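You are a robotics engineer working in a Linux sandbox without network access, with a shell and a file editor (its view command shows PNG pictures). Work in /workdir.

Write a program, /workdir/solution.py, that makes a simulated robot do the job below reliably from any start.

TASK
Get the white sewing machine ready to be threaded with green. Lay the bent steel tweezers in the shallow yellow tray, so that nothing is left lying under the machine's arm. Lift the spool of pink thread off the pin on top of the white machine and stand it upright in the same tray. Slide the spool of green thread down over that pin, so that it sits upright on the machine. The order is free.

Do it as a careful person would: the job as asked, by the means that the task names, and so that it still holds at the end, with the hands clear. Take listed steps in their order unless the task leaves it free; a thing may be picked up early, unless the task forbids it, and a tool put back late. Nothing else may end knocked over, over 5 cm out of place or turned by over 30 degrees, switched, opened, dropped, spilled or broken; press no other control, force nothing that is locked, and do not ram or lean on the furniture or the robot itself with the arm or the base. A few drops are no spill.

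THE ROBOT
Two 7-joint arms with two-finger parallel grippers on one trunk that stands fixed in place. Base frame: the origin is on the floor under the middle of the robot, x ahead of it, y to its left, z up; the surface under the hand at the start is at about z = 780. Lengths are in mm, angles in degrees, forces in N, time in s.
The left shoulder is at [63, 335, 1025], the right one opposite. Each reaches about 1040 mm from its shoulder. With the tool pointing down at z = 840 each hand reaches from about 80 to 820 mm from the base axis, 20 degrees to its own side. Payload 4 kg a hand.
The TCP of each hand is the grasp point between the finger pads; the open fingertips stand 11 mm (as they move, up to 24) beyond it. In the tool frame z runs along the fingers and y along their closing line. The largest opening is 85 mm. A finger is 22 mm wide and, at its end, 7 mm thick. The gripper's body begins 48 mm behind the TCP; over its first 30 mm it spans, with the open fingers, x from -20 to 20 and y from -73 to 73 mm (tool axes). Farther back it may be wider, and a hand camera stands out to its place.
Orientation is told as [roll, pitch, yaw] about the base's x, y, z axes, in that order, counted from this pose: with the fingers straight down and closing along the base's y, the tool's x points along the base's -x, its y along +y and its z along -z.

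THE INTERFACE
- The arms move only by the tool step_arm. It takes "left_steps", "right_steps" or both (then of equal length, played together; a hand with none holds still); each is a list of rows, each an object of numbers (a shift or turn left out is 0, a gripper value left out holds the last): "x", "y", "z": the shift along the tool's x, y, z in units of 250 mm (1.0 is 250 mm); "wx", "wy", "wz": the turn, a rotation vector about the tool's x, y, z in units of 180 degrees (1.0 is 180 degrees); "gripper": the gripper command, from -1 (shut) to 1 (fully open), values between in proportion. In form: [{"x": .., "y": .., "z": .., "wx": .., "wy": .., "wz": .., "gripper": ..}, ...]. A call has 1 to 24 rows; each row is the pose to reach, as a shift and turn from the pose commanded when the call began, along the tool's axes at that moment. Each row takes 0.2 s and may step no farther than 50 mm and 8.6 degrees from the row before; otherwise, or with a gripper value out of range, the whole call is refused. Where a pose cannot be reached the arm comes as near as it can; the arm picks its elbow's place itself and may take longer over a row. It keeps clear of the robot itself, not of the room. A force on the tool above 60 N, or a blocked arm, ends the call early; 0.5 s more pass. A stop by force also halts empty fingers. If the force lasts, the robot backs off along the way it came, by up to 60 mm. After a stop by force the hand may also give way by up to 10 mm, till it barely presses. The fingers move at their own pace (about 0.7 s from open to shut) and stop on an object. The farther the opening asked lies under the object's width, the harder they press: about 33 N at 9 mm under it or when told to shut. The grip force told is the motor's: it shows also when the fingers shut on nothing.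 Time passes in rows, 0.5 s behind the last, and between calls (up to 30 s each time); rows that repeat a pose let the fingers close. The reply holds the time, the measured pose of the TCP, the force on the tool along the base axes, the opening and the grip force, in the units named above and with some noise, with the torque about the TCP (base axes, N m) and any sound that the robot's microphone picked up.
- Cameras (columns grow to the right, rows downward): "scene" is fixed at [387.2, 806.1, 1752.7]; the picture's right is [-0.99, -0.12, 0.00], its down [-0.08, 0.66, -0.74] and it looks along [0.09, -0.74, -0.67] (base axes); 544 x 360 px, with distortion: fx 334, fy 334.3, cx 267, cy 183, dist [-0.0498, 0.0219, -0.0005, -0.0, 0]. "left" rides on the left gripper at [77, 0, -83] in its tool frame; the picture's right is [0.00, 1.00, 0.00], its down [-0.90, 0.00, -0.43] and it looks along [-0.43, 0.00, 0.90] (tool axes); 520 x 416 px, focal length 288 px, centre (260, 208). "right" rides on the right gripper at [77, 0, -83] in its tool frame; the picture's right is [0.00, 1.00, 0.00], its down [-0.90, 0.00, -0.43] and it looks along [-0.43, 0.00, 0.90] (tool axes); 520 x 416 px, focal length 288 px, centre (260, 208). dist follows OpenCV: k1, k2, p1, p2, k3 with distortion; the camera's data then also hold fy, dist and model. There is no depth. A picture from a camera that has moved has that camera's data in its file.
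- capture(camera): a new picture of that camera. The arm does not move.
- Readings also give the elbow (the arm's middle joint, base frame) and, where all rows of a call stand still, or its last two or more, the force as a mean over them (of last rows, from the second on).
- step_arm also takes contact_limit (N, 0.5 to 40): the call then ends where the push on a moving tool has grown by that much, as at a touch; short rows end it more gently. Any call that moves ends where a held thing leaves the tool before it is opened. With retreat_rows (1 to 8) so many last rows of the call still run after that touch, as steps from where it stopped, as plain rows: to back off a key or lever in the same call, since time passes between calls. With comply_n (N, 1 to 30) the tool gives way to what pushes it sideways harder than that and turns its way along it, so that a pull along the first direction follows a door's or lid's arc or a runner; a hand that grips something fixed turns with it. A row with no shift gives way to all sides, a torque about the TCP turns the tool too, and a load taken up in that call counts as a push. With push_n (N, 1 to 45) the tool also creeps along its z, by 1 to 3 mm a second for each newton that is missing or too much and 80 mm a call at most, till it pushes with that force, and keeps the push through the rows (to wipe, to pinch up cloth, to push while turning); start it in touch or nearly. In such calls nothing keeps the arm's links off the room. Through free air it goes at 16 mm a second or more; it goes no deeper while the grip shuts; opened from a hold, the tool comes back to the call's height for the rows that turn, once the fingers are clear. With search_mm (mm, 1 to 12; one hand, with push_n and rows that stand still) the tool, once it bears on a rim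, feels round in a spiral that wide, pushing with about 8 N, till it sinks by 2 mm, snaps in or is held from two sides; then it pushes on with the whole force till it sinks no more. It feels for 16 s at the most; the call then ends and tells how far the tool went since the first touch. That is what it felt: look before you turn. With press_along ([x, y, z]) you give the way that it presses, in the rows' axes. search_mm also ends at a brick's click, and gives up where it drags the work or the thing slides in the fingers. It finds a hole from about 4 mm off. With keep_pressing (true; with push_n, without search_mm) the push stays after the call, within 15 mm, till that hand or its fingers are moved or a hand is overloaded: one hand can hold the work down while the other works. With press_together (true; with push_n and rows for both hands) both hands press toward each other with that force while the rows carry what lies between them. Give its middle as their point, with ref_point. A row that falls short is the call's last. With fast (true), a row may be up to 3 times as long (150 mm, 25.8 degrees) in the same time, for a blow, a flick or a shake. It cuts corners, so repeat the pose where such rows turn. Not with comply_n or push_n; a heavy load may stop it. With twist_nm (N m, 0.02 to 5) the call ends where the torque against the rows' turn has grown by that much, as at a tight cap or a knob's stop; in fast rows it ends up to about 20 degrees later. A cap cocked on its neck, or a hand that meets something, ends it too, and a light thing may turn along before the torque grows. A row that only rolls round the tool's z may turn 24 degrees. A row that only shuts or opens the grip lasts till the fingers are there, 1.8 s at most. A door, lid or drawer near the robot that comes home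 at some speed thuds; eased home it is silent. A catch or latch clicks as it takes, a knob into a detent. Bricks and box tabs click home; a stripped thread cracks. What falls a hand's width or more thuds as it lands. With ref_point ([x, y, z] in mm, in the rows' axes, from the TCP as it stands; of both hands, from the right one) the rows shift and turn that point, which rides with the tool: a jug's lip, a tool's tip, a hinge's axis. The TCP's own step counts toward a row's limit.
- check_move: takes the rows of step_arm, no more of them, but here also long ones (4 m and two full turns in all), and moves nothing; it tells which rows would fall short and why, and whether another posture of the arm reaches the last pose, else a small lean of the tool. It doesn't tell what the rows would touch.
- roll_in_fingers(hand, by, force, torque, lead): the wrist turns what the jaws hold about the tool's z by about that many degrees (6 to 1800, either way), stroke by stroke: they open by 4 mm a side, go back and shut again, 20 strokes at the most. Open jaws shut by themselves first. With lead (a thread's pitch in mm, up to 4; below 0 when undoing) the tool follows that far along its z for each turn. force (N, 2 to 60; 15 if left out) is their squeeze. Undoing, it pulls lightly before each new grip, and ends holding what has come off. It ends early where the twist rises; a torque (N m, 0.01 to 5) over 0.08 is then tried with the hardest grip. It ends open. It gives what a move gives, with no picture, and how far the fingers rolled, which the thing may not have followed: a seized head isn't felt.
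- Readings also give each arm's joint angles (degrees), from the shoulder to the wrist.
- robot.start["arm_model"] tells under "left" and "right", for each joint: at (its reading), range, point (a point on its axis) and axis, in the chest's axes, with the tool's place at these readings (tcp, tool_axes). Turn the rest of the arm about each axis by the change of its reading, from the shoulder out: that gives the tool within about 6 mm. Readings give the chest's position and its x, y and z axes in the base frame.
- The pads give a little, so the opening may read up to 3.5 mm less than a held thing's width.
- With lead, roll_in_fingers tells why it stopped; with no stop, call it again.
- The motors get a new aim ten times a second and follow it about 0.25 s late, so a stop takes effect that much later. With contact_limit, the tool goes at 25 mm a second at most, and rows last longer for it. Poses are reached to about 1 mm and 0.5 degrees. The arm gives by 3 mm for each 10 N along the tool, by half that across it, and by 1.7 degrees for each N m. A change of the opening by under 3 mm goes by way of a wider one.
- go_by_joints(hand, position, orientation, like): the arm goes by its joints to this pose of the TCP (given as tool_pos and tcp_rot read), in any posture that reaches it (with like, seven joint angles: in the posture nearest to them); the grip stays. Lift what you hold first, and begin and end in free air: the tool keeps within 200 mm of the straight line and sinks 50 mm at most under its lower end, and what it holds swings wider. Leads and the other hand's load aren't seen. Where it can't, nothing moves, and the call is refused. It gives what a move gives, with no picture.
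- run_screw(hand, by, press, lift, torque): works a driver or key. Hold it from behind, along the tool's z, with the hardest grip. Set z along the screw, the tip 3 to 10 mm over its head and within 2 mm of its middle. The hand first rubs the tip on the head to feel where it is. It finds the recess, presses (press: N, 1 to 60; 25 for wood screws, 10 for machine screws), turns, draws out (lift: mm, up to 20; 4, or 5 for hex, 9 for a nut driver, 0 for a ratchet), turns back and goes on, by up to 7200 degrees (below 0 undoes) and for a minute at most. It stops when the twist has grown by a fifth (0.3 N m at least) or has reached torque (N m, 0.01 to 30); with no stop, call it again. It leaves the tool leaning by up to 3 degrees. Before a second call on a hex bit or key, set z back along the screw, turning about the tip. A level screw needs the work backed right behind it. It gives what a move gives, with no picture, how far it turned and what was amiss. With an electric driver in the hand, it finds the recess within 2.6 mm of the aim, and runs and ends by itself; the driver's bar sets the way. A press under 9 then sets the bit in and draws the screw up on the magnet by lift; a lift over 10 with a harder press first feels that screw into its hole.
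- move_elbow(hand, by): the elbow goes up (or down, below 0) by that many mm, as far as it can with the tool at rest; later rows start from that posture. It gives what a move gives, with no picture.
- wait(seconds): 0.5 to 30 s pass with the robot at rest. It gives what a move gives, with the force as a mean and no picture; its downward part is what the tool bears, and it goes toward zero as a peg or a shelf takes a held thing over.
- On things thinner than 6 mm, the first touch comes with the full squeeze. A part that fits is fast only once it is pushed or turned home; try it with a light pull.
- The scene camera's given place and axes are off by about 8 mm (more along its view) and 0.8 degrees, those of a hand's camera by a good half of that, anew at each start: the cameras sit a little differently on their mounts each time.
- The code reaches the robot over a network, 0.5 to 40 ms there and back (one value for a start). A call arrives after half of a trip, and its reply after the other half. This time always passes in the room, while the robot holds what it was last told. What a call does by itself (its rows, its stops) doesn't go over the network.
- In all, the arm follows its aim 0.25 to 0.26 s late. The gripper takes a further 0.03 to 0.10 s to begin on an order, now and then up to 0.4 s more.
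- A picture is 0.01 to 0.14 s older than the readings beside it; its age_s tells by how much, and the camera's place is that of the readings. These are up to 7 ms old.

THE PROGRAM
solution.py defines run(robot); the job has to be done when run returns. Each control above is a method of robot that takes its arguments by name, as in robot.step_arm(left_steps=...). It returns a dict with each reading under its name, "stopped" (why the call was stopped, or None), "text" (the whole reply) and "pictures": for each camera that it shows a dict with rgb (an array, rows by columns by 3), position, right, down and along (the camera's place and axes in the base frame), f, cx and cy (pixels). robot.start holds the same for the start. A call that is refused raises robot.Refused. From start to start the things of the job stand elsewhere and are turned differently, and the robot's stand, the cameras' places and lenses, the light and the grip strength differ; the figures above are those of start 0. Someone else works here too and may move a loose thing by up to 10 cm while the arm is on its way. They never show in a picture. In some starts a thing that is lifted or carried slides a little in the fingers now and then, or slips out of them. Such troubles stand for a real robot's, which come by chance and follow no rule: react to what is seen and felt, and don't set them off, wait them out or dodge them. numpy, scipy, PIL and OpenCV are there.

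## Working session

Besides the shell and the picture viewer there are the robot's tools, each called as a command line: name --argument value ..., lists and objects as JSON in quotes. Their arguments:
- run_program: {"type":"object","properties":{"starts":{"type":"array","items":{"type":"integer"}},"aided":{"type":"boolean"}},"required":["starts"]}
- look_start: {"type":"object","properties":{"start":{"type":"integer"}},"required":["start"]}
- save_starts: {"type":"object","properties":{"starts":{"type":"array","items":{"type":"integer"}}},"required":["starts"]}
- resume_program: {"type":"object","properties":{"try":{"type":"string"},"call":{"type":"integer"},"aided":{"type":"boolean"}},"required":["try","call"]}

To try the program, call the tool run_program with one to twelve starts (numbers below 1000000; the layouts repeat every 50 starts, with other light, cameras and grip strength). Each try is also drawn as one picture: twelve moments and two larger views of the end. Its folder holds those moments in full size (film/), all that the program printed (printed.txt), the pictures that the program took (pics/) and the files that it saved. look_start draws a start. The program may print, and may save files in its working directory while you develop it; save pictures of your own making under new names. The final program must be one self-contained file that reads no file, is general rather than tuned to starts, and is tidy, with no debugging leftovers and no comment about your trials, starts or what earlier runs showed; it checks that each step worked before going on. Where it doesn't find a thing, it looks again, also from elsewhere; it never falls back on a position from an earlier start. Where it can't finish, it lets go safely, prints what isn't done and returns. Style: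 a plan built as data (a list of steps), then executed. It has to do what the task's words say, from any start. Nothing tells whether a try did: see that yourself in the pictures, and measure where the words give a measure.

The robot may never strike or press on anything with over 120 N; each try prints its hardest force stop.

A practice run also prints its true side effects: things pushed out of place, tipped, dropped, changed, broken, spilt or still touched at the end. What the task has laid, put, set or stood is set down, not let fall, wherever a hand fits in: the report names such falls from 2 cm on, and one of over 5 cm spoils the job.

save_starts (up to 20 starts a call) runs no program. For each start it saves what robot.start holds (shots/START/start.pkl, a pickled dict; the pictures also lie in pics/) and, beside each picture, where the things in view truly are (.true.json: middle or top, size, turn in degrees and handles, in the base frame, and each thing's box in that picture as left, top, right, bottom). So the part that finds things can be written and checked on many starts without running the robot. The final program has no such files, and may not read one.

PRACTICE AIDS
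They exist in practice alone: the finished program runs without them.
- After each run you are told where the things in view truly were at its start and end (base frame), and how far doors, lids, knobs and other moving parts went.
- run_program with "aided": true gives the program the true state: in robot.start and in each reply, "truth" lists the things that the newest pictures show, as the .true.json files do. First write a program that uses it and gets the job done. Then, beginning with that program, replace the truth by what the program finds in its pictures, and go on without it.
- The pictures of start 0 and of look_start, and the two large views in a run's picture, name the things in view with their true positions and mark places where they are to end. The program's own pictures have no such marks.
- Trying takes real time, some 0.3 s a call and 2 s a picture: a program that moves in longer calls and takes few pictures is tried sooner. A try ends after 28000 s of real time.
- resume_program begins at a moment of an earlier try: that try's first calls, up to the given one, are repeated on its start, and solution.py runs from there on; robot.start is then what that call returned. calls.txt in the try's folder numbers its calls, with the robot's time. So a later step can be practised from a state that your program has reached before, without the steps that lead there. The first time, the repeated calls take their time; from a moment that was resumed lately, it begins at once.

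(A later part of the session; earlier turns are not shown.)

```bash
cd /workdir; cat dev/e_job.py
```

```text
# ---------------------------------------------------------------- what the robot knows

class Survey:
    """The right arm with its camera, and what it has seen so far."""
    OVERVIEW = np.array([385.0, -150.0, 1300.0])
    # Where to look on the table, from the pin.
    TABLE_SPOTS = [(-380, 100), (-380, 350), (-220, 250), (-220, 80), (-380, -120), (-200, 450), (0, 360), (-250, -200)]
    BED_SPOT = (-45, 150)

    def __init__(self, robot):
        self.robot = robot
        self.arm = Arm(robot, "right", self.obstacles)
        self.fixtures, self.machine = placed_boxes(FIXTURES + LEFT_SHOULDER), placed_boxes(UNEXPLORED)
        self.mounts, self.gains = [], []    # what the first pictures tell of the camera
        self.pin, self.facing = None, 0.0
        self.things = {}                    # by name, where each loose thing was last seen
        self.held, self.hold = None, None   # the name of what is in the hand, and its place in the tool frame
        self.fallen = set()                 # what has slipped from the fingers and has not been set down since

    @property
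    def fixed(self):
        return self.fixtures + self.machine

    def loose(self, *without):
        return [box for name in self.things if name not in (*without, self.held) for box in self.things[name].boxes()]

    def obstacles(self):
        snags = self.round_pin(SNAG_ZONE) if self.held == "pink spool" else []
        return self.fixed + self.loose() + snags

    def from_pin(self, x, y, z):
        return at_height(self.pin, z) + about_z(self.facing) @ [x, y, 0]

    def round_pin(self, boxes):
        return placed_boxes(boxes, at_height(self.pin, 0), self.facing)

    def set_machine(self, pin):
        self.pin = at_height(pin, PIN_FOOT)
        self.machine = self.round_pin(MACHINE + SURROUNDINGS)

    def rests(self, points, level, slack=0):
        """Whether a thing can rest at these points on this level."""
        points = points * [1, 1, 0] + UP * level
        return ((clearance(self.round_pin(WORK_AREA), points) < slack) & (clearance(self.fixed, points - 15 * UP) < -8)
                & (clearance(self.fixed, points + 8 * UP) > 0))

    def level_under(self, point):
        """The height of the surface on which a thing at this point lies, or would land."""
        if "tray" in self.things and self.things["tray"].inside(point) > 0:
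            return TRAY_FLOOR
        return next((level for level in (PIN_FOOT, BED) if point[2] >= level and self.rests(point, level)), TABLE)

    def room(self, poses, gap, without=None):
        """The least room round the hand along the poses. Table and bed count only where it would scrape them."""
        hand = hand_points(gap)
        points = np.array([pos + hand @ rot.T for pos, rot in poses])
        steps = [np.linspace(a, b, int(np.abs(b - a).max() / 15) + 2) for a, b in zip(points, points[1:])]
        points, (table, *fixtures), (bed, *machine) = np.concatenate([points, *steps]), self.fixtures, self.machine
        if clearance([table, bed], points).min() < 2.5:
            return 0
        return max(0, least_clearance(fixtures + machine + self.loose(without), points, 30))

    @property
    def holds_spool_top_up(self):
        """Whether a spool is so in the fingers that it is upright when they point a little downward."""
        return self.held in SPOOLS and bool(self.hold.axis @ aim(0, 40)[2] > np.cos(np.radians(38)))

    def take(self, name, hold):
        self.held, self.hold = name, hold
        self.arm.load = list(hold.points()) if name else []

    def check_hold(self):
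        """Fail if the fingers have lost what they held, and note about where it fell."""
        if self.held and self.arm.gap < THINNEST[self.held]:
            name, thing = self.held, self.hold.moved(*self.arm.measured())
            self.things[name] = thing._replace(middle=at_height(thing.middle, self.level_under(thing.middle) + 4))
            self.fallen.add(name)
            self.take(None, None)
            raise Failure(f"the fingers lost the {name}")

    def picture(self):
        """A new picture with the hand and its load left out. It also tells how a held spool sits."""
        self.arm.rest()
        self.check_hold()
        picture, gap = self.robot.capture(camera="right")["pictures"]["right"], self.arm.gap
        mount = find_mount(View(picture, gap)) if len(self.mounts) < 3 and gap > 50 else None
        if mount is not None:
            self.mounts.append(mount)
            self.gains.append(find_gains(View(picture, gap, mount)))
        view = View(picture, gap, *[np.median(found, axis=0) for found in (self.mounts, self.gains) if found])
        if self.holds_spool_top_up:
            self.take(self.held, find_held_spool(view) or self.hold)
        if self.held:
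            view.hide(view.from_tool(np.vstack([self.hold.points() + [0, side, 0] for side in (-2, 2)])))
        view.hide_hand()
        return view

    def note(self, name, thing, rough):
        """Keep where a thing was seen, unless a rough sight merely confirms what is known."""
        if not (rough and name in self.things and np.linalg.norm(thing.middle - self.things[name].middle) < 25):
            self.things[name] = thing

    def look(self, tweezers_near=None):
        """Note the tray, the spools and, near a given point, the tweezers in a new picture; the names of those seen."""
        view = self.picture()
        found = {name: self.spot_spool(view, name) for name in SPOOLS if name != self.held}
        found["tray"] = find_tray(view, self.things.get("tray"), self.rests)
        seen = {name: thing for name, thing in found.items() if thing}
        for name, thing in seen.items():
            self.note(name, thing, rough=np.linalg.norm(thing.middle - view.position) > 330)
        if tweezers_near is not None and self.spot_tweezers(view, tweezers_near):
            return {*seen, "tweezers"}
        return set(seen)

    def spot_spool(self, view, name):
        fits = list(find_spools(view, SPOOLS[name], (TABLE, BED, PIN_FOOT), functools.partial(self.rests, slack=25)))
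        if name == "pink spool" and name in self.fallen:    # its thread may still be caught in the machine
            fits += find_hanging_spools(view, "pink", self.round_pin(MACHINE_BODY))
        spool = best_of(fits)
        if not spool or (spool.upright and spool.middle[2] > PIN_FOOT):     # the pin would fill its hole
            return spool
        return top_first(view, spool, self.things[name].axis if name in self.things else UP)

    def spot_tweezers(self, view, near):
        around = at_height(near, self.level_under(near))
        clarity, tweezers = find_tweezers(view, around, 150, self.rests, self.fixed + self.loose("tweezers"))
        if clarity < 0.45:
            return False
        tweezers = fit_ends(view, tweezers, self.fixed + self.loose("tweezers", "tray"))
        inside = self.things["tray"].inside(tweezers.points())
        if inside.min() < -4 < inside.max():    # they lean on the rim, so they are nearer to the camera than they seem
            toward = view.position - tweezers.middle
            tweezers = tweezers._replace(middle=tweezers.middle + toward * 8 / toward[2] - 8 * UP)
        self.note("tweezers", tweezers, rough=clarity < 0.62)
        return True

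    def face(self, target, yaw, dip, distance):
        """Bring the camera to about this view of the target; False if there is no way."""
        options, obstacles, hand = [], self.obstacles(), np.vstack([hand_points(85), *self.arm.load])
        screens = [box for box in self.machine if clearance([box], target + 10 * UP) > 0]
        for turn, lean in itertools.product(range(-180, 180, 15), (0, -8, -16)):
            pos, rot = viewpoint(target, self.facing + yaw + turn, dip + lean, distance)
            blocked = hidden(screens, pos + rot @ CAMERA_IN_TOOL, target + 10 * UP)
            if not blocked and clearance(obstacles, pos + hand @ rot.T).min() > 20:
                options.append((abs(turn) * 0.3 + abs(lean), [(pos, rot)]))
        arrived = self.arm.travel(options) is not None
        self.check_hold()
        if arrived and not self.held and self.arm.gap < 80:
            self.arm.grip(85)
        return arrived

    def sees(self, name, target, turn, far=False):
        """Look at a place in the way that suits the thing and the surface there."""
        level = self.level_under(target)
        if target[2] >= BED:
            view = turn / 6, 45, 240
        elif name == "tweezers":    # steel glares from straight above, but in the tray the walls would hide it
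            view = 75 + turn, 85 - abs(turn) / 4 if level == TRAY_FLOOR else 60, 260
        else:
            view = 75 + turn, 52, 430 if far else 260
        return self.face(target, *view) and name in self.look(target if name == "tweezers" else None)

    def locate(self, name):
        """Get a close, fresh look at a thing: where it was last, or else all over the machine and the table."""
        table = [self.from_pin(x, y, TABLE) for x, y in self.TABLE_SPOTS]
        bed, top = self.from_pin(*self.BED_SPOT, BED), self.from_pin(0, 0, PIN_FOOT + 10)
        tray = [self.things["tray"].middle] if "tray" in self.things else []
        places = {"tweezers": [bed] + tray + table, "tray": table}.get(name, table + [bed, top])
        for turn in (0, -50, 50):
            if name in self.things and self.sees(name, self.things[name].middle, turn):
                return self.things[name]
            for place in places:
                sighted = self.sees(name, place, turn, far=True)
                if sighted and (place[2] >= BED or self.sees(name, self.things[name].middle, turn)):
                    return self.things[name]
        raise Failure(f"there is no sight of the {name}")

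    def pin_spool(self, view):
        """The pink spool at the height of the machine's pin, within the arm's reach."""
        fits = find_spools(view, "pink", [PIN_FOOT], lambda point, level: np.linalg.norm(point[:2]) < 1250)
        return best_of((score, spool) for score, spool in fits if spool.upright)

    def find_machine(self):
        """Find the white machine by the pink spool on its pin: from afar first, then from close by."""
        for yaw, dip, side in ((0, 22, 0), (-20, 28, 0), (20, 28, 0), (10, 15, -150), (-10, 35, 100)):
            if self.arm.travel([(0, [(self.OVERVIEW + [0, side, 0], aim(yaw, dip))])]):
                spool = self.pin_spool(self.picture())
                if spool:
                    break
        else:
            raise Failure("there is no sight of a pink spool on a machine")
        self.set_machine(spool.middle)
        for yaw, dip in ((12, 43), (0, 36), (25, 38)):
            if self.face(self.from_pin(-95, 85, 1050), yaw, dip, 270):
                view = self.picture()
                spool = self.pin_spool(view)
                facing = spool and find_facing(view, spool.middle)
                if facing is not None:
                    self.facing, self.things["pink spool"] = facing, spool
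                    self.set_machine(spool.middle)
                    return
        raise Failure("the machine does not show clearly from close by")

    def on_pin(self, spool):
        return spool.upright and np.linalg.norm(spool.middle - self.pin - UP * SPOOL_HEIGHT / 2) < 8


# ---------------------------------------------------------------- what the robot does

class Job(Survey):
    """The actions and the checks that the plan is made of. An option is a cost and a list of tool poses."""
    LEFT_PARKING = np.array([300.0, 620.0, 1250.0])
    TWEEZERS_DIPS = (90, 60, 40, 25)
    SPOOL_DIPS = (30, 26, 23)   # flatter reaches farther; under the last the hand would meet the table

    def __init__(self, robot):
        super().__init__(robot)
        self.left = Arm(robot, "left", lambda: placed_boxes(FIXTURES[:2]))
        self.pin_dip = self.SPOOL_DIPS[0]

    # ---- moves that all actions share

    def approach(self, plan, target=None):
        """Go to the first pose of plan()'s best option and look; plan anew while things are not as expected."""
        for attempt in range(4):
            chosen = self.arm.travel(plan())
            self.check_hold()
            if not chosen:
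                raise Failure("there is no clear way to the " + (target or "place"))
            seen = self.look(self.things[target].middle if target == "tweezers" else None)
            if target and target not in seen and attempt == 0:
                self.locate(target)
                continue
            option = min(plan(), key=lambda option: apart(option[1], chosen[1]), default=None)
            if option and apart(option[1], chosen[1]) < 40:
                self.advance(option[1][0])
                return option
        raise Failure("things keep moving")

    def advance(self, *poses):
        """Go gently through the poses; where something is in the way, go back and fail."""
        passed = [(self.arm.pos, self.arm.rot)]
        for pose in poses:
            if not self.arm.line(*pose, contact_limit=8):
                self.withdraw(*passed[::-1])
                raise Failure("something is in the way")
            passed.append(pose)

    def withdraw(self, *poses):
        for pose in poses:
            self.arm.line(*pose, stride=15)
        self.check_hold()

    def above(self, height):
        return self.arm.pos + UP * height, self.arm.rot

    def lower(self, pos, rot=None, force=2):
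        """Go down till the hand or its load touches, at most 8 mm past a pose; how high above that pose it ends."""
        self.arm.line(pos - 8 * UP, rot, stride=3, contact_limit=force)
        return self.arm.pos[2] - pos[2]

    def shut_on(self, name, thing, *way_back):
        """Take hold of a thing; of a spool in small steps, so that the fingers do not jolt it and its thread."""
        opening = self.arm.gap
        self.arm.grip(*np.arange(18.4, opening - 4, 3.1)[::-1] if name in SPOOLS else (), 0)
        if self.arm.gap < THINNEST[name]:
            self.arm.grip(opening)
            self.withdraw(*way_back)
            raise Failure(f"the fingers missed the {name}")
        self.take(name, thing.relative_to(*self.arm.measured()))

    def release(self, gap):
        """Open the fingers and note where the thing has been left."""
        self.things[self.held] = self.hold.moved(*self.arm.measured())
        self.fallen.discard(self.held)
        self.take(None, None)
        self.arm.grip(gap)

    # ---- the tweezers

    def laying_cost(self, dip):
        """How awkward it would be to reach into the tray with tweezers that were taken at this slope of the fingers."""
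        options = self.tweezers_placings(self.tray_lines(), Tweezers(np.array([-10, 0, 20]), aim(0, dip)[0]))
        return next((options[index][0] / 2 for index, _ in self.arm.postures(options)), 100)

    def reach_for_tweezers(self, spot, yaw, dip, gap):
        """Poses that bring the pads' lowest edge down toward a spot, and the room on that way."""
< truncated lines 290-366 >
... 2] * 115, poses[0][1]))
            beside = clearance(spools, Tweezers(middle + 8 * UP, heading(yaw)).points()).min() - 2
            room = min(self.room(poses, 18, "tweezers"), beside)
            if room > 2:
                options.append((pitch * 5 - min(room, 25), poses))
        return options

    def lay_tweezers(self, lines, target=None):
        _, (_, hover, *way) = self.approach(lambda: self.tweezers_placings(lines(), self.hold), target)
        self.advance(hover)
        all(self.arm.line(*pose, stride=4, contact_limit=5) for pose in way)
        laid = way[-1][0] - 4 * UP, way[-1][1]
        if self.lower(*laid, force=1.5) > 8:
            self.lower(*laid, force=8)
        self.release(18)
        self.withdraw(self.above(60))

    # ---- the spools

    def spool_grips(self, spool, dips):
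        """Costs and tool poses. Those that do not leave it top up in the fingers serve to get it to a better place."""
        if not spool.lying:
            for dip, yaw in itertools.product(dips, range(-40, 50, 10) if self.on_pin(spool) else range(-180, 180, 10)):
                rot = aim(self.facing + yaw, dip)
                yield abs(dip - dips[0]) * 3, spool.middle + 7.5 * UP - rot[:, 2] * 6, rot
            return
        # A way: cost, turn from the spool's axis, dip, height of the pads over its underside, and depth past its middle.
        ways = [(0, 0, dip + 90, 3, 11) for dip in dips] + [(0, turn, dips[0] + 90, 3, 11) for turn in (-15, 15)]
        ways += [(150, turn, dip, 3, 11) for turn in range(0, 360, 15) for dip in (85, 65, 45, 30, 15)]
        ways += [(180, turn, dip, 19, 11) for turn in (90, 270) for dip in (90, 60)]    # over the tray's rim
        ways += [(190, turn, dip, 4, 1) for turn in range(0, 360, 15) for dip in (50, 25)]  # short of what it touches
        underside = max(self.level_under(spool.middle), spool.middle[2] - SPOOL_RADIUS)
        for cost, turn, dip, height, depth in ways:
            rot, tip = aim(spool.yaw + turn, dip), fingertip_reach(28)
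            pos = spool.middle - rot[:, 2] * (tip - depth) + spool.axis * 8 * (dip > 90)
            pos[2] = underside + height - min((rot @ [x, 0, tip])[2] for x in (-11, 11))
            yield cost + wrapped(turn, 90) ** 2 / 15 + abs(dip - dips[0] - 90) * 0.3, pos, rot

    def spool_grasps(self, name):
        spool, options = self.things[name], []
        dips = self.SPOOL_DIPS if name == "pink spool" else (self.pin_dip, self.pin_dip + 3)
        under_arm = self.level_under(spool.middle) == BED
        for cost, pos, rot in self.spool_grips(spool, dips):
            standoff = pos - rot[:, 2] * (100 if spool.lying else 80) + 25 * UP
            poses = [(standoff, rot), (pos, rot), (standoff if under_arm else pos + 60 * UP, rot)]
            lengthwise, crosswise = abs(rot[:, 1] @ spool.axis), np.linalg.norm(np.cross(rot[:, 1], spool.axis))
            width = SPOOL_HEIGHT * lengthwise + 2 * SPOOL_RADIUS * crosswise
            for play in (18, 10):
                room = self.room(poses, round(width + play), name)
                # Nothing else, such as the tray's wall, may stand between the open fingers.
                if room > 2 and all(self.room([(pos, rot)], round(width + part), name) for part in range(0, play, 3)):
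                    options.append((cost - min(room, 30) + (18 - play) * 2, poses, width + play))
                    break
        return options

    def pick_spool(self, name):
        _, (standoff, work, lifted), gap = self.approach(lambda: self.spool_grasps(name), name)
        spool = self.things[name]
        on_pin = self.on_pin(spool)
        self.arm.grip(gap)
        self.advance(work)
        self.shut_on(name, spool, standoff)
        if on_pin:
            self.picture()
            self.pin_dip = round(np.degrees(np.arcsin(-work[1][2, 2])))
            if np.linalg.norm((self.held_ends()[1] - spool.middle)[:2]) < 5:     # in the fingers it shows best
                self.set_machine(self.held_ends()[1])
        if not self.arm.line(*lifted, stride=6, contact_limit=15):
            self.check_hold()
            self.lower(work[0], force=4)
            self.release(gap)
            self.withdraw(standoff)
            raise Failure(f"the {name} is stuck")
        if on_pin:
            self.leave_pin()
        if not self.holds_spool_top_up:
            raise Failure(f"the {name} has to be laid down and taken anew")

    def leave_pin(self):
        """Lift the held spool clear of the pin, however it has slid in the fingers, and draw back."""
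        self.picture()
        missing = PIN_FOOT + PIN_LENGTH + 12 - self.held_ends()[0][2]
        self.withdraw(self.above(max(missing, 0)))
        back, rise = -heading(self.facing), UP * (THREAD_END - PIN_LENGTH)
        # The thread's loose end lies on the machine. It is drawn off slowly and upward, so that it catches on nothing.
        for shift in (rise + 70 * back, 160 * back) if self.held == "pink spool" else (60 * back,):
            self.arm.line(self.arm.pos + shift, stride=8)
            self.check_hold()

    def held_ends(self):
        """The foot and the top of the held spool."""
        return self.hold.moved(*self.arm.measured()).along(-SPOOL_HEIGHT / 2, SPOOL_HEIGHT / 2)

    def spool_pose(self, foot, yaw, lean):
        """The tool pose in which the held spool stands on a spot, upright but for the lean."""
        rot = aim(yaw, np.degrees(np.arctan2(-self.hold.axis[2], self.hold.axis[0])) + lean)
        return foot - rot @ self.hold.along(-SPOOL_HEIGHT / 2)[0], rot

    def spool_placings(self, spots):
        options = []
        for (cost, spot), yaw in itertools.product(spots, range(-180, 180, 15)):
            for lean in (0, 4, 8, 13, 18):
                pos, rot = self.spool_pose(spot, yaw, lean)
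                poses = [(pos - rot[:, 2] * 115 + 30 * UP, rot), (pos + 35 * UP, rot), (pos, rot)]
                room = self.room(poses[2:], 38) and self.room(poses, 38)
                if room > 3:
                    options.append((cost + lean * 1.5 - min(room, 15), poses))
                    break
        return options

    def spool_layings(self):
        """Ways to lay the held spool on the open table, best crosswise, where the hand can come from either end."""
        axis, options = self.hold.axis, []
        dip = 70 if abs(axis[1]) > 0.7 else max(35, np.degrees(np.arctan2(axis[0], axis[2])) % 180)
        for (cost, spot), yaw in itertools.product(self.table_spots(), range(0, 360, 30)):
            rot = aim(self.facing + yaw, dip)
            pos = spot + SPOOL_RADIUS * UP - rot @ self.hold.middle
            pos[2] = max(pos[2], TABLE + 3 - (hand_points(28) @ rot[2]).min())
            poses = [(pos + 110 * UP, rot), (pos + 35 * UP, rot), (pos, rot)]
            if self.room(poses, 54) > 3:
                options.append((cost + 40 * abs(rot @ axis @ heading(self.facing)), poses))
        return options

    def set_spool_down(self, plan, target=None):
        _, (_, hover, (standing, _)) = self.approach(plan, target)
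        self.advance(hover)
        self.lower(standing)
        self.release(self.arm.gap + 11)
        self.withdraw(self.above(70))

    def pin_placings(self):
        options = []
        for yaw, lean in itertools.product(range(-40, 50, 10), (0, -1.5, -3)):
            pos, rot = self.spool_pose(self.pin, self.facing + yaw, lean)
            over = pos + UP * (PIN_LENGTH + 9)
            poses = [(over - heading(self.facing + yaw) * 60, rot), (over, rot), (pos, rot)]
            room = self.room(poses, 46)
            if room > 2:
                options.append((abs(lean) * 8 - min(room, 10), poses))
        return options

    def seated(self):
        self.picture()
        return self.held_ends()[1][2] < PIN_FOOT + SPOOL_HEIGHT + 7

    def slide_onto_pin(self):
        """Lower the held spool over the pin, feeling for it if need be; the fingers open only once it is down."""
        for _ in range(3):
            _, (_, over, (down, _)) = self.approach(self.pin_placings)
            self.advance(over)
            self.arm.trim()
            self.lower(down, force=3)
            downward = (-self.arm.rot[2]).tolist()
            seated = self.seated()
            for rows, feel in ((2, dict(push_n=6, search_mm=6)), (12, dict(push_n=16, comply_n=4))):
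                if not seated:
                    self.arm.step([{}] * rows, press_along=downward, **feel)
                    self.arm.pos, self.arm.rot = self.arm.measured()
                    seated = self.seated()
            if seated:
                self.release(46)
                self.withdraw((self.arm.pos - self.arm.rot[:, 2] * 80 + 20 * UP, self.arm.rot))
                return
            self.withdraw((at_height(self.arm.pos, over[0][2]), self.arm.rot))
            self.leave_pin()
        raise Failure("the spool does not go over the pin")

    # ---- where things can be put

    def tray_lines(self):
        tray = self.things["tray"]
        return [(tray.middle, yaw) for yaw in tray.diagonals()]

    def tray_spots(self):
        """On either side of the tweezers the spots with the most room for a spool."""
        tray = self.things["tray"]
        tweezers = self.things.get("tweezers")
        if not tweezers or tray.inside(tweezers.middle) < 0:
            tweezers = Tweezers(tray.middle, heading(tray.diagonals()[0]))
        grid = np.array([(x, y, 0) for x in range(-44, 45, 4) for y in range(-24, 25, 4)])
        spots = tray.middle + grid @ about_z(tray.yaw).T
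        beside = (spots - tweezers.middle) @ np.cross(UP, tweezers.axis)
        rooms = [np.minimum(tray.inside(spots), beside * side - 5) - SPOOL_RADIUS for side in (1, -1)]
        return [(-2 * room[k], spots[k]) for room in rooms for k in np.argsort(-room)[:3] if room[k] > 2]

    def table_spots(self):
        """The spots on the open table that are farthest from everything."""
        spots = np.array([self.from_pin(x, y, TABLE) for x in (-400, -340, -280) for y in range(-60, 241, 60)])
        room = clearance(self.machine + self.loose(), spots + 10 * UP)
        return [(-0.1 * room[k], spots[k]) for k in np.argsort(-room)[:3]]

    def free_hand(self):
        """Set what the hand still holds down on the open table or, if there is no way there, on what lies below."""
        def lay_tweezers():
            self.lay_tweezers(lambda: [(spot, yaw) for _, spot in self.table_spots() for yaw in range(0, 360, 45)])

        def stand_spool():
            self.set_spool_down(lambda: self.spool_placings(self.table_spots()))

        def lay_spool():
            self.set_spool_down(self.spool_layings)

        def lower_here():
            self.lower(at_height(self.arm.pos, TABLE), force=3)
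            self.release(self.arm.gap + 14)
            self.withdraw(self.above(60))

        lay = lay_spool if self.held in SPOOLS else lay_tweezers
        for way in [stand_spool] * self.holds_spool_top_up + [lay, lower_here]:
            if self.held:
                with contextlib.suppress(Failure):
                    way()

    # ---- the steps of the plan, and their checks

    def park_left(self):
        if not self.left.travel([(0, [(self.LEFT_PARKING, aim(-10, 60))])]):
            raise Failure("the left arm finds no way")
        links = self.left.kinematics.link_points(self.left.reading("joint angles"))[0, 2::3]
        self.fixtures += placed_boxes([(point - 70, point + 70, 70) for point in [*links, self.LEFT_PARKING]])

    def left_is_parked(self):
        return np.linalg.norm(self.left.pos - self.LEFT_PARKING) < 20

    def find_things(self):
        if "pink spool" not in self.things:
            self.find_machine()
        for name in ("tray", "green spool"):
            if name not in self.things:
                self.locate(name)

    def things_are_found(self):
        return {"pink spool", "tray", "green spool"} <= self.things.keys()

    def lay_tweezers_in_tray(self):
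        self.lay_tweezers(self.tray_lines, "tray")

    def tweezers_lie_in_tray(self):
        tweezers = self.locate("tweezers")
        return self.things["tray"].inside(tweezers.points()).min() > -5 and "tweezers" not in self.fallen

    def stand_spool_in_tray(self):
        self.set_spool_down(lambda: self.spool_placings(self.tray_spots()), "tray")

    def pink_stands_in_tray(self):
        spool = self.locate("pink spool")
        return spool.upright and self.things["tray"].inside(spool.middle) > 8 and "pink spool" not in self.fallen

    def pick_green(self):
        if self.on_pin(self.things["pink spool"]):
            raise Failure("the pink spool is still on the pin")
        self.pick_spool("green spool")

    def green_sits_on_pin(self):
        return self.on_pin(self.locate("green spool")) and "green spool" not in self.fallen

    def clear_hands(self):
        self.arm.travel([(abs(side), [(self.OVERVIEW + [0, side, 0], aim(0, 22))]) for side in (0, 100, -100)])


# ---------------------------------------------------------------- the plan

Step = namedtuple("Step", "goal actions is_done")

PREPARATION = [
    Step("stand the left arm aside", [Job.park_left], Job.left_is_parked),
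    Step("find the machine, the tray and the spools", [Job.find_things], Job.things_are_found),
]
PLAN = [
    Step("lay the tweezers in the tray", [Job.pick_tweezers, Job.lay_tweezers_in_tray], Job.tweezers_lie_in_tray),
    Step("stand the pink spool in the tray", [lambda job: job.pick_spool("pink spool"), Job.stand_spool_in_tray],
         Job.pink_stands_in_tray),
    Step("slide the green spool over the pin", [Job.pick_green, Job.slide_onto_pin], Job.green_sits_on_pin),
]
ATTEMPTS, ROUNDS = 5, 3


def carry_out(job, step):
    """Act till the step's check holds. Whether it holds at last, and whether anything had to be done for it."""
    for attempt in range(ATTEMPTS + 1):
        try:
            if step.is_done(job):
                return True, attempt > 0
        except Failure as failure:
            print(f"Cannot {step.goal}: {failure}.")
            break
        try:
            for action in step.actions if attempt < ATTEMPTS else []:
                action(job)
        except (Failure, job.robot.Refused) as failure:
            print(f"Trying to {step.goal}: {failure}.")
            job.free_hand()
    return False, True


def run(robot):
    job, undone = Job(robot), PLAN
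    if all(carry_out(job, step)[0] for step in PREPARATION):
        # A later step may upset an earlier one, so the plan is gone through till nothing is left to do.
        for _ in range(ROUNDS):
            results = [carry_out(job, step) for step in PLAN]
            undone = [step for step, (done, _) in zip(PLAN, results) if not done]
            if not any(acted for _, acted in results):
                break
    job.clear_hands()
    print("Not done: " + "; ".join(step.goal for step in undone) + "." if undone else "The job is done.")
```

```bash
cd /workdir; cp final_056.py solution.py; sed -n 288,368p dev/e_job.py; cat dev/a_head.py
```

```text
    def reach_for_tweezers(self, spot, yaw, dip, gap):
        """Poses that bring the pads' lowest edge down toward a spot, and the room on that way."""
        rot = aim(yaw, dip)
        touch = spot - rot @ [-11 * (dip < 90), 0, fingertip_reach(gap)]
        down = [(touch + 14 * UP, rot), (touch + 6 * UP, rot)]
        room = self.room(down, gap, "tweezers") and min(self.room(down, opening, "tweezers") for opening in (gap, 0))
        for steeper in (0, 12, 24) if room > 3 else ():
            poses = [(touch - rot[:, 2] * 110 + 5 * UP, aim(yaw, dip + steeper)), *down]
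            if self.room(poses[:2], gap, "tweezers") > 3:
                yield steeper - min(room, 15) * 2, poses

    def tweezers_grasps(self, laying_costs):
        """From above where there is room. Under the machine's arm from the front: shutting swings them into line."""
        tweezers, options = self.things["tweezers"], []
        level = self.level_under(tweezers.middle)
        ways = [(tweezers.yaw + turn, dip) for turn in (0, 180) for dip in self.TWEEZERS_DIPS]
        ways += [(self.facing + turn, 25) for turn in range(-40, 41, 5) if level == BED]
        for (yaw, dip), offset in itertools.product(ways, (0, 12, -12, 25, -25, 38, -38)):
            skew = wrapped(tweezers.yaw - yaw, 180)
            gap, pinch = 26 + abs(skew) * 0.48, at_height(tweezers.middle, level) + heading(yaw + skew) * offset
            in_line = Tweezers(pinch - heading(yaw) * offset + 4 * UP, heading(yaw))
            cost = max(abs(skew) * 0.3, (abs(skew) - 56) * 3) + (90 - dip) * 0.3 + abs(offset) * 0.7 + laying_costs[dip]
            if abs(skew) < 66:      # slanted pads reach down only with their corners, which must get past the pinch
                reaches = self.reach_for_tweezers(pinch + heading(yaw) * 7 * (dip < 90), yaw, dip, gap)
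                options += [(cost + more, poses, gap, in_line) for more, poses in reaches]
        return options

    def tweezers_drags(self):
        """Ways to hook the shut fingers over the tweezers and draw them back, best toward the open."""
        tweezers, options = self.things["tweezers"], []
        level, walls = self.level_under(tweezers.middle), self.machine + self.loose("tweezers")
        ways = itertools.product((90, -90), (0, 30, -30), (25, 30, 45), tweezers.along(0, 40, -40), (10, 2))
        for side, skew, dip, spot, past in ways:
            yaw = tweezers.yaw + side + skew
            hook, back = at_height(spot, level) + heading(yaw) * past, -heading(yaw) * 45
            if self.rests(hook + back * 1.3, level) and self.level_under(hook + back + UP) == level:
                gain = np.diff(clearance(walls[level == BED:], np.array([hook, hook + back]) + 10 * UP))[0]
                for cost, poses in self.reach_for_tweezers(hook, yaw, dip, 0):
                    poses.append((poses[-1][0] + back, poses[-1][1]))
                    if self.room(poses[-2:], 0, "tweezers") > 3:
                        options.append((cost - gain - 5 * past + abs(skew) * 0.3, poses))
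        return options

    def draw_tweezers_out(self):
        _, (standoff, hover, (work, _), (back, _)) = self.approach(self.tweezers_drags, "tweezers")
        self.arm.grip(0)
        self.advance(hover)
        self.lower(work - 6 * UP, force=3)
        self.arm.line(self.arm.pos + back - work, stride=5, contact_limit=10)
        self.withdraw(self.above(14), standoff)
        self.locate("tweezers")

    def pick_tweezers(self):
        plan = functools.partial(self.tweezers_grasps, {dip: self.laying_cost(dip) for dip in self.TWEEZERS_DIPS})
        if not self.arm.postures(plan()):
            self.draw_tweezers_out()
        _, (standoff, hover, (work, _)), gap, in_line = self.approach(plan, "tweezers")
        self.arm.grip(gap)
        self.advance(hover)
        if self.lower(work - 6 * UP, force=3) > 6:
            self.withdraw(hover, standoff)
            raise Failure("the fingers did not get down beside the tweezers")
        self.arm.line(*self.above((fingertip_reach(gap) - fingertip_reach(11)) * self.arm.rot[2, 2]))
        self.shut_on("tweezers", in_line, hover, standoff)
        self.withdraw(hover, standoff)

    def tweezers_placings(self, lines, hold):
        """One end goes down first and slides into its corner, which leaves the most room for the other."""
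        level_dip, options = np.degrees(np.arctan2(*hold.axis[[0, 2]])), []
        spools = self.loose("tweezers", "tray")
        for (middle, yaw), end, pitch in itertools.product(lines, (1, -1), (2, 5, 15, 25)):
            def pose(forward, height, pitch):
                rot = aim(yaw, level_dip + end * pitch)
                lead = rot @ hold.along(end * TWEEZERS_LENGTH / 2)[0]
                return middle + heading(yaw) * end * forward + UP * (4 + height) - lead, rot

            steep = max(pitch, 10)
            poses = [pose(59, 30, steep), pose(59, 6, steep), pose(67, 6, steep), pose(66, 4, pitch)]
            poses.insert(0, (poses[0][0] - poses[0][1][:, 2] * 115, poses[0][1]))
            beside = clearance(spools, Tweezers(middle + 8 * UP, heading(yaw)).points()).min() - 2
            room = min(self.room(poses, 18, "tweezers"), beside)
"""Get the white sewing machine ready to be threaded with green.

The right arm does the work and finds everything with its own camera; the left arm stands aside.
Lengths are in mm, angles in degrees, places in the base frame unless a name says otherwise.
"""
import contextlib
import copy
import functools
import itertools
import warnings
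from collections import namedtuple

import cv2
import numpy as np
from scipy.spatial.transform import Rotation as Rot

UP = np.array([0.0, 0.0, 1.0])
TOOL_AT_ZERO = np.diag([-1.0, 1.0, -1.0])
CAMERA_IN_TOOL = np.array([77.0, 0.0, -83.0])
CAMERA_TILT = 25.5
PAD_GREY = np.array([0.98, 1.0, 1.07])      # the colour of the finger pads' edges in white light

# Sizes of the things and the heights of what they rest on.
TABLE, BED, PIN_FOOT, PIN_LENGTH = 780.0, 859.0, 1071.0, 47.0
SPOOL_HEIGHT, SPOOL_RADIUS = 43.0, 14.0
SPOOLS = {"pink spool": "pink", "green spool": "green"}
TWEEZERS_LENGTH = 128.0
THINNEST = {"tweezers": 0.7, "pink spool": 20, "green spool": 20}     # under these openings the fingers are empty
TRAY_FLOOR, TRAY_RIM = 782.0, 798.0
TRAY_OUTER, TRAY_INNER = np.array([65.0, 45.0]), np.array([61.0, 41.0])

# The machine as rounded boxes (low corner, high corner, rounding); origin under the pin, x to its back.
MACHINE_BODY = [
    ([-120, -64, 700], [10, 272, BED], 12),     # bed
    ([-96, -62, 700], [30, 58, 1069], 16),      # pillar
    ([-63, 0, 985], [20, 272, 1066], 8),        # arm
    ([-56, 138, 935], [20, 272, 1066], 8),      # head
]
MACHINE = MACHINE_BODY + [
    ([-32, 186, 850], [8, 216, 950], 2),        # needle and presser foot
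    ([-118, -32, 880], [-80, 26, 1040], 10),    # dials and reverse lever
    ([-75, -85, 960], [5, -50, 1040], 10),      # handwheel
    ([-54, -2, 1060], [-38, 36, 1088], 3),      # bobbin winder
    ([-62, 125, 1055], [10, 215, 1082], 5),     # tension dial and thread guides
]
BOBBIN_MARK = np.array([-55.0, 204.5, 0.0])     # the red spot under the bobbin's cover
SURROUNDINGS = [
    ([90, -70, 700], [330, 340, 1125], 10),         # second machine
    ([130, -2000, 0], [900, 2000, 2500], 0),        # wall, shelf and what stands before them
    ([-240, -275, 700], [-100, -175, 815], 5),      # pedal
    ([-330, -2000, 700], [330, -380, 930], 10),     # iron
    ([-105, 400, 700], [-40, 550, 792], 2),         # brush
    ([0, 472, 700], [330, 2000, 796], 2),           # bobbins
    ([58, 415, 700], [330, 2000, 815], 2),          # boxes
    ([-105, 760, 700], [330, 2000, 870], 10),       # small wares
]
# Where the loose end of the pink thread, hanging from its spool, could catch on the machine.
THREAD_END = 170.0
SNAG_ZONE = [([-120, -85, 700], [30, 272, PIN_FOOT + THREAD_END], 10)]
# The part of the table where loose things are looked for.
WORK_AREA = [([-506, -380, 0], [120, 600, 2000], 0)]
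# The table top and the robot's own uprights, in the base frame.
FIXTURES = [
    ([-2000, -2000, 0], [2000, 2000, TABLE], 0),
    ([-300, -110, 0], [-20, 110, 2000], 50),
    ([0, -395, 0], [125, -270, 950], 55),
]
LEFT_SHOULDER = [([0, 270, 0], [125, 395, 1120], 55)]
UNEXPLORED = [([150, -2000, 0], [2000, 2000, 1130], 0)]


class Failure(Exception):
    """A step that could not be done."""


# ---------------------------------------------------------------- geometry

def heading(yaw):
    return np.array([np.cos(np.radians(yaw)), np.sin(np.radians(yaw)), 0.0])


def yaw_of(direction):
    return float(np.degrees(np.arctan2(direction[1], direction[0])))


def unit(vector):
    return vector / np.linalg.norm(vector, axis=-1, keepdims=True)


def about_z(yaw):
    return np.column_stack([heading(yaw), heading(yaw + 90), UP])


def at_height(point, z):
    return np.array([point[0], point[1], z], float)


def wrapped(angle, period=360):
    return (angle + period / 2) % period - period / 2


def aim(yaw, dip):
    """Tool axes for fingers that point along yaw, dip under the horizon, close level and have the camera on top."""
    cos, sin = np.cos(np.radians(dip)), np.sin(np.radians(dip))
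    x, z = heading(yaw) * sin + UP * cos, heading(yaw) * cos - UP * sin
    return np.column_stack([x, np.cross(z, x), z])


def viewpoint(target, yaw, dip, distance):
    """The tool pose whose camera sees target along yaw, dip under the horizon, a little above the picture's middle."""
    rot = aim(yaw, dip - CAMERA_TILT + 7)
    return target - aim(yaw, dip)[:, 2] * distance - rot @ CAMERA_IN_TOOL, rot


def apart(poses, others):
    """How unlike two lists of poses are; a degree counts as 3 mm."""
    return max(np.linalg.norm(pos - other) + 3 * np.degrees(Rot.from_matrix(rot.T @ turned).magnitude())
               for (pos, rot), (other, turned) in zip(poses, others))


def fingertip_reach(gap):
    """How far the fingertips stand beyond the TCP; they swing forward as they shut."""
    return np.sqrt(57.5 ** 2 - (gap / 2 - 5.5) ** 2) - 33


def block(*spans, n=3):
    return list(itertools.product(*[np.linspace(a, b, n) for a, b in spans]))


@functools.lru_cache
def hand_points(gap):
    """Points on the outside of the hand, in the tool frame."""
    tip, points = fingertip_reach(gap), []
    for side in (1, -1):
        points += [(x, side * y, z) for x in (-11, 11) for y in (gap / 2, gap / 2 + 7)
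                   for z in np.linspace(tip, tip - 37, 7)]
        points += [(x, side * y, tip) for x in (-4, 4) for y in (gap / 2, gap / 2 + 7)]
        points += [(x, side * ((gap / 2 + 32) * (1 - t) + 68 * t), (tip - 51) * (1 - t) - 78 * t)
                   for x in (-13.5, 13.5) for t in np.linspace(0, 1, 6)]
        points += block((-13.5, 13.5), (side * 30, side * 62), (-80, -90), n=2)
        points += block((-20, 20), (side * 13, side * (gap / 2 + 14)), (tip - 44, -80))
    points += block((-35, -63), (-17, 17), (-77, -120), n=2)
    points += [(-63, y, z) for y in np.linspace(-17, 17, 5) for z in (-77, -84, -91, -100)]
    points += block((40, 85), (-45, 45), (-135, -165))
    points += [(x, y, z) for y in (-14, 14) for x, z in ((63, -90), (89, -78), (101, -104), (75, -116))]
    points += [(45 * np.cos(a), 45 * np.sin(a), z) for z in (-100, -140, -180) for a in np.arange(12) * np.pi / 6]
    return np.array(points, float)


def placed_boxes(boxes, origin=(0, 0, 0), yaw=0):
    return [(np.array(origin, float), about_z(yaw), np.add(low, r), np.subtract(high, r), r) for low, high, r in boxes]


def clearance(boxes, points):
    """Distance from each point to the nearest box, below zero inside one."""
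    nearest = np.full(points.shape[:-1], np.inf)
    for origin, axes, low, high, rounding in boxes:
        local = (points - origin) @ axes
        out = np.maximum(low - local, local - high)
        distance = np.linalg.norm(np.maximum(out, 0), axis=-1) + np.minimum(out.max(-1), 0) - rounding
        nearest = np.minimum(nearest, distance)
    return nearest


def least_clearance(boxes, points, enough):
    """The least distance between any point and any box, or enough if it is more."""
    low, high = points.reshape(-1, 3).min(axis=0), points.reshape(-1, 3).max(axis=0)
    near = [box for box in boxes if clearance([box], (low + high) / 2) < np.linalg.norm(high - low) / 2 + enough]
    return min(enough, clearance(near, points).min())


def hidden(boxes, eye, points):
    """Whether a box stands between the eye and each point."""
    blocked = np.zeros(points.shape[:-1], bool)
    for origin, axes, low, high, rounding in boxes:
        start, way = (eye - origin) @ axes, (points - eye) @ axes + 1e-9
        one, other = (low - rounding - start) / way, (high + rounding - start) / way
        enter, leave = np.minimum(one, other).max(-1), np.maximum(one, other).min(-1)
        blocked |= (enter < leave) & (enter < 1) & (leave > 0)
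    return blocked
```

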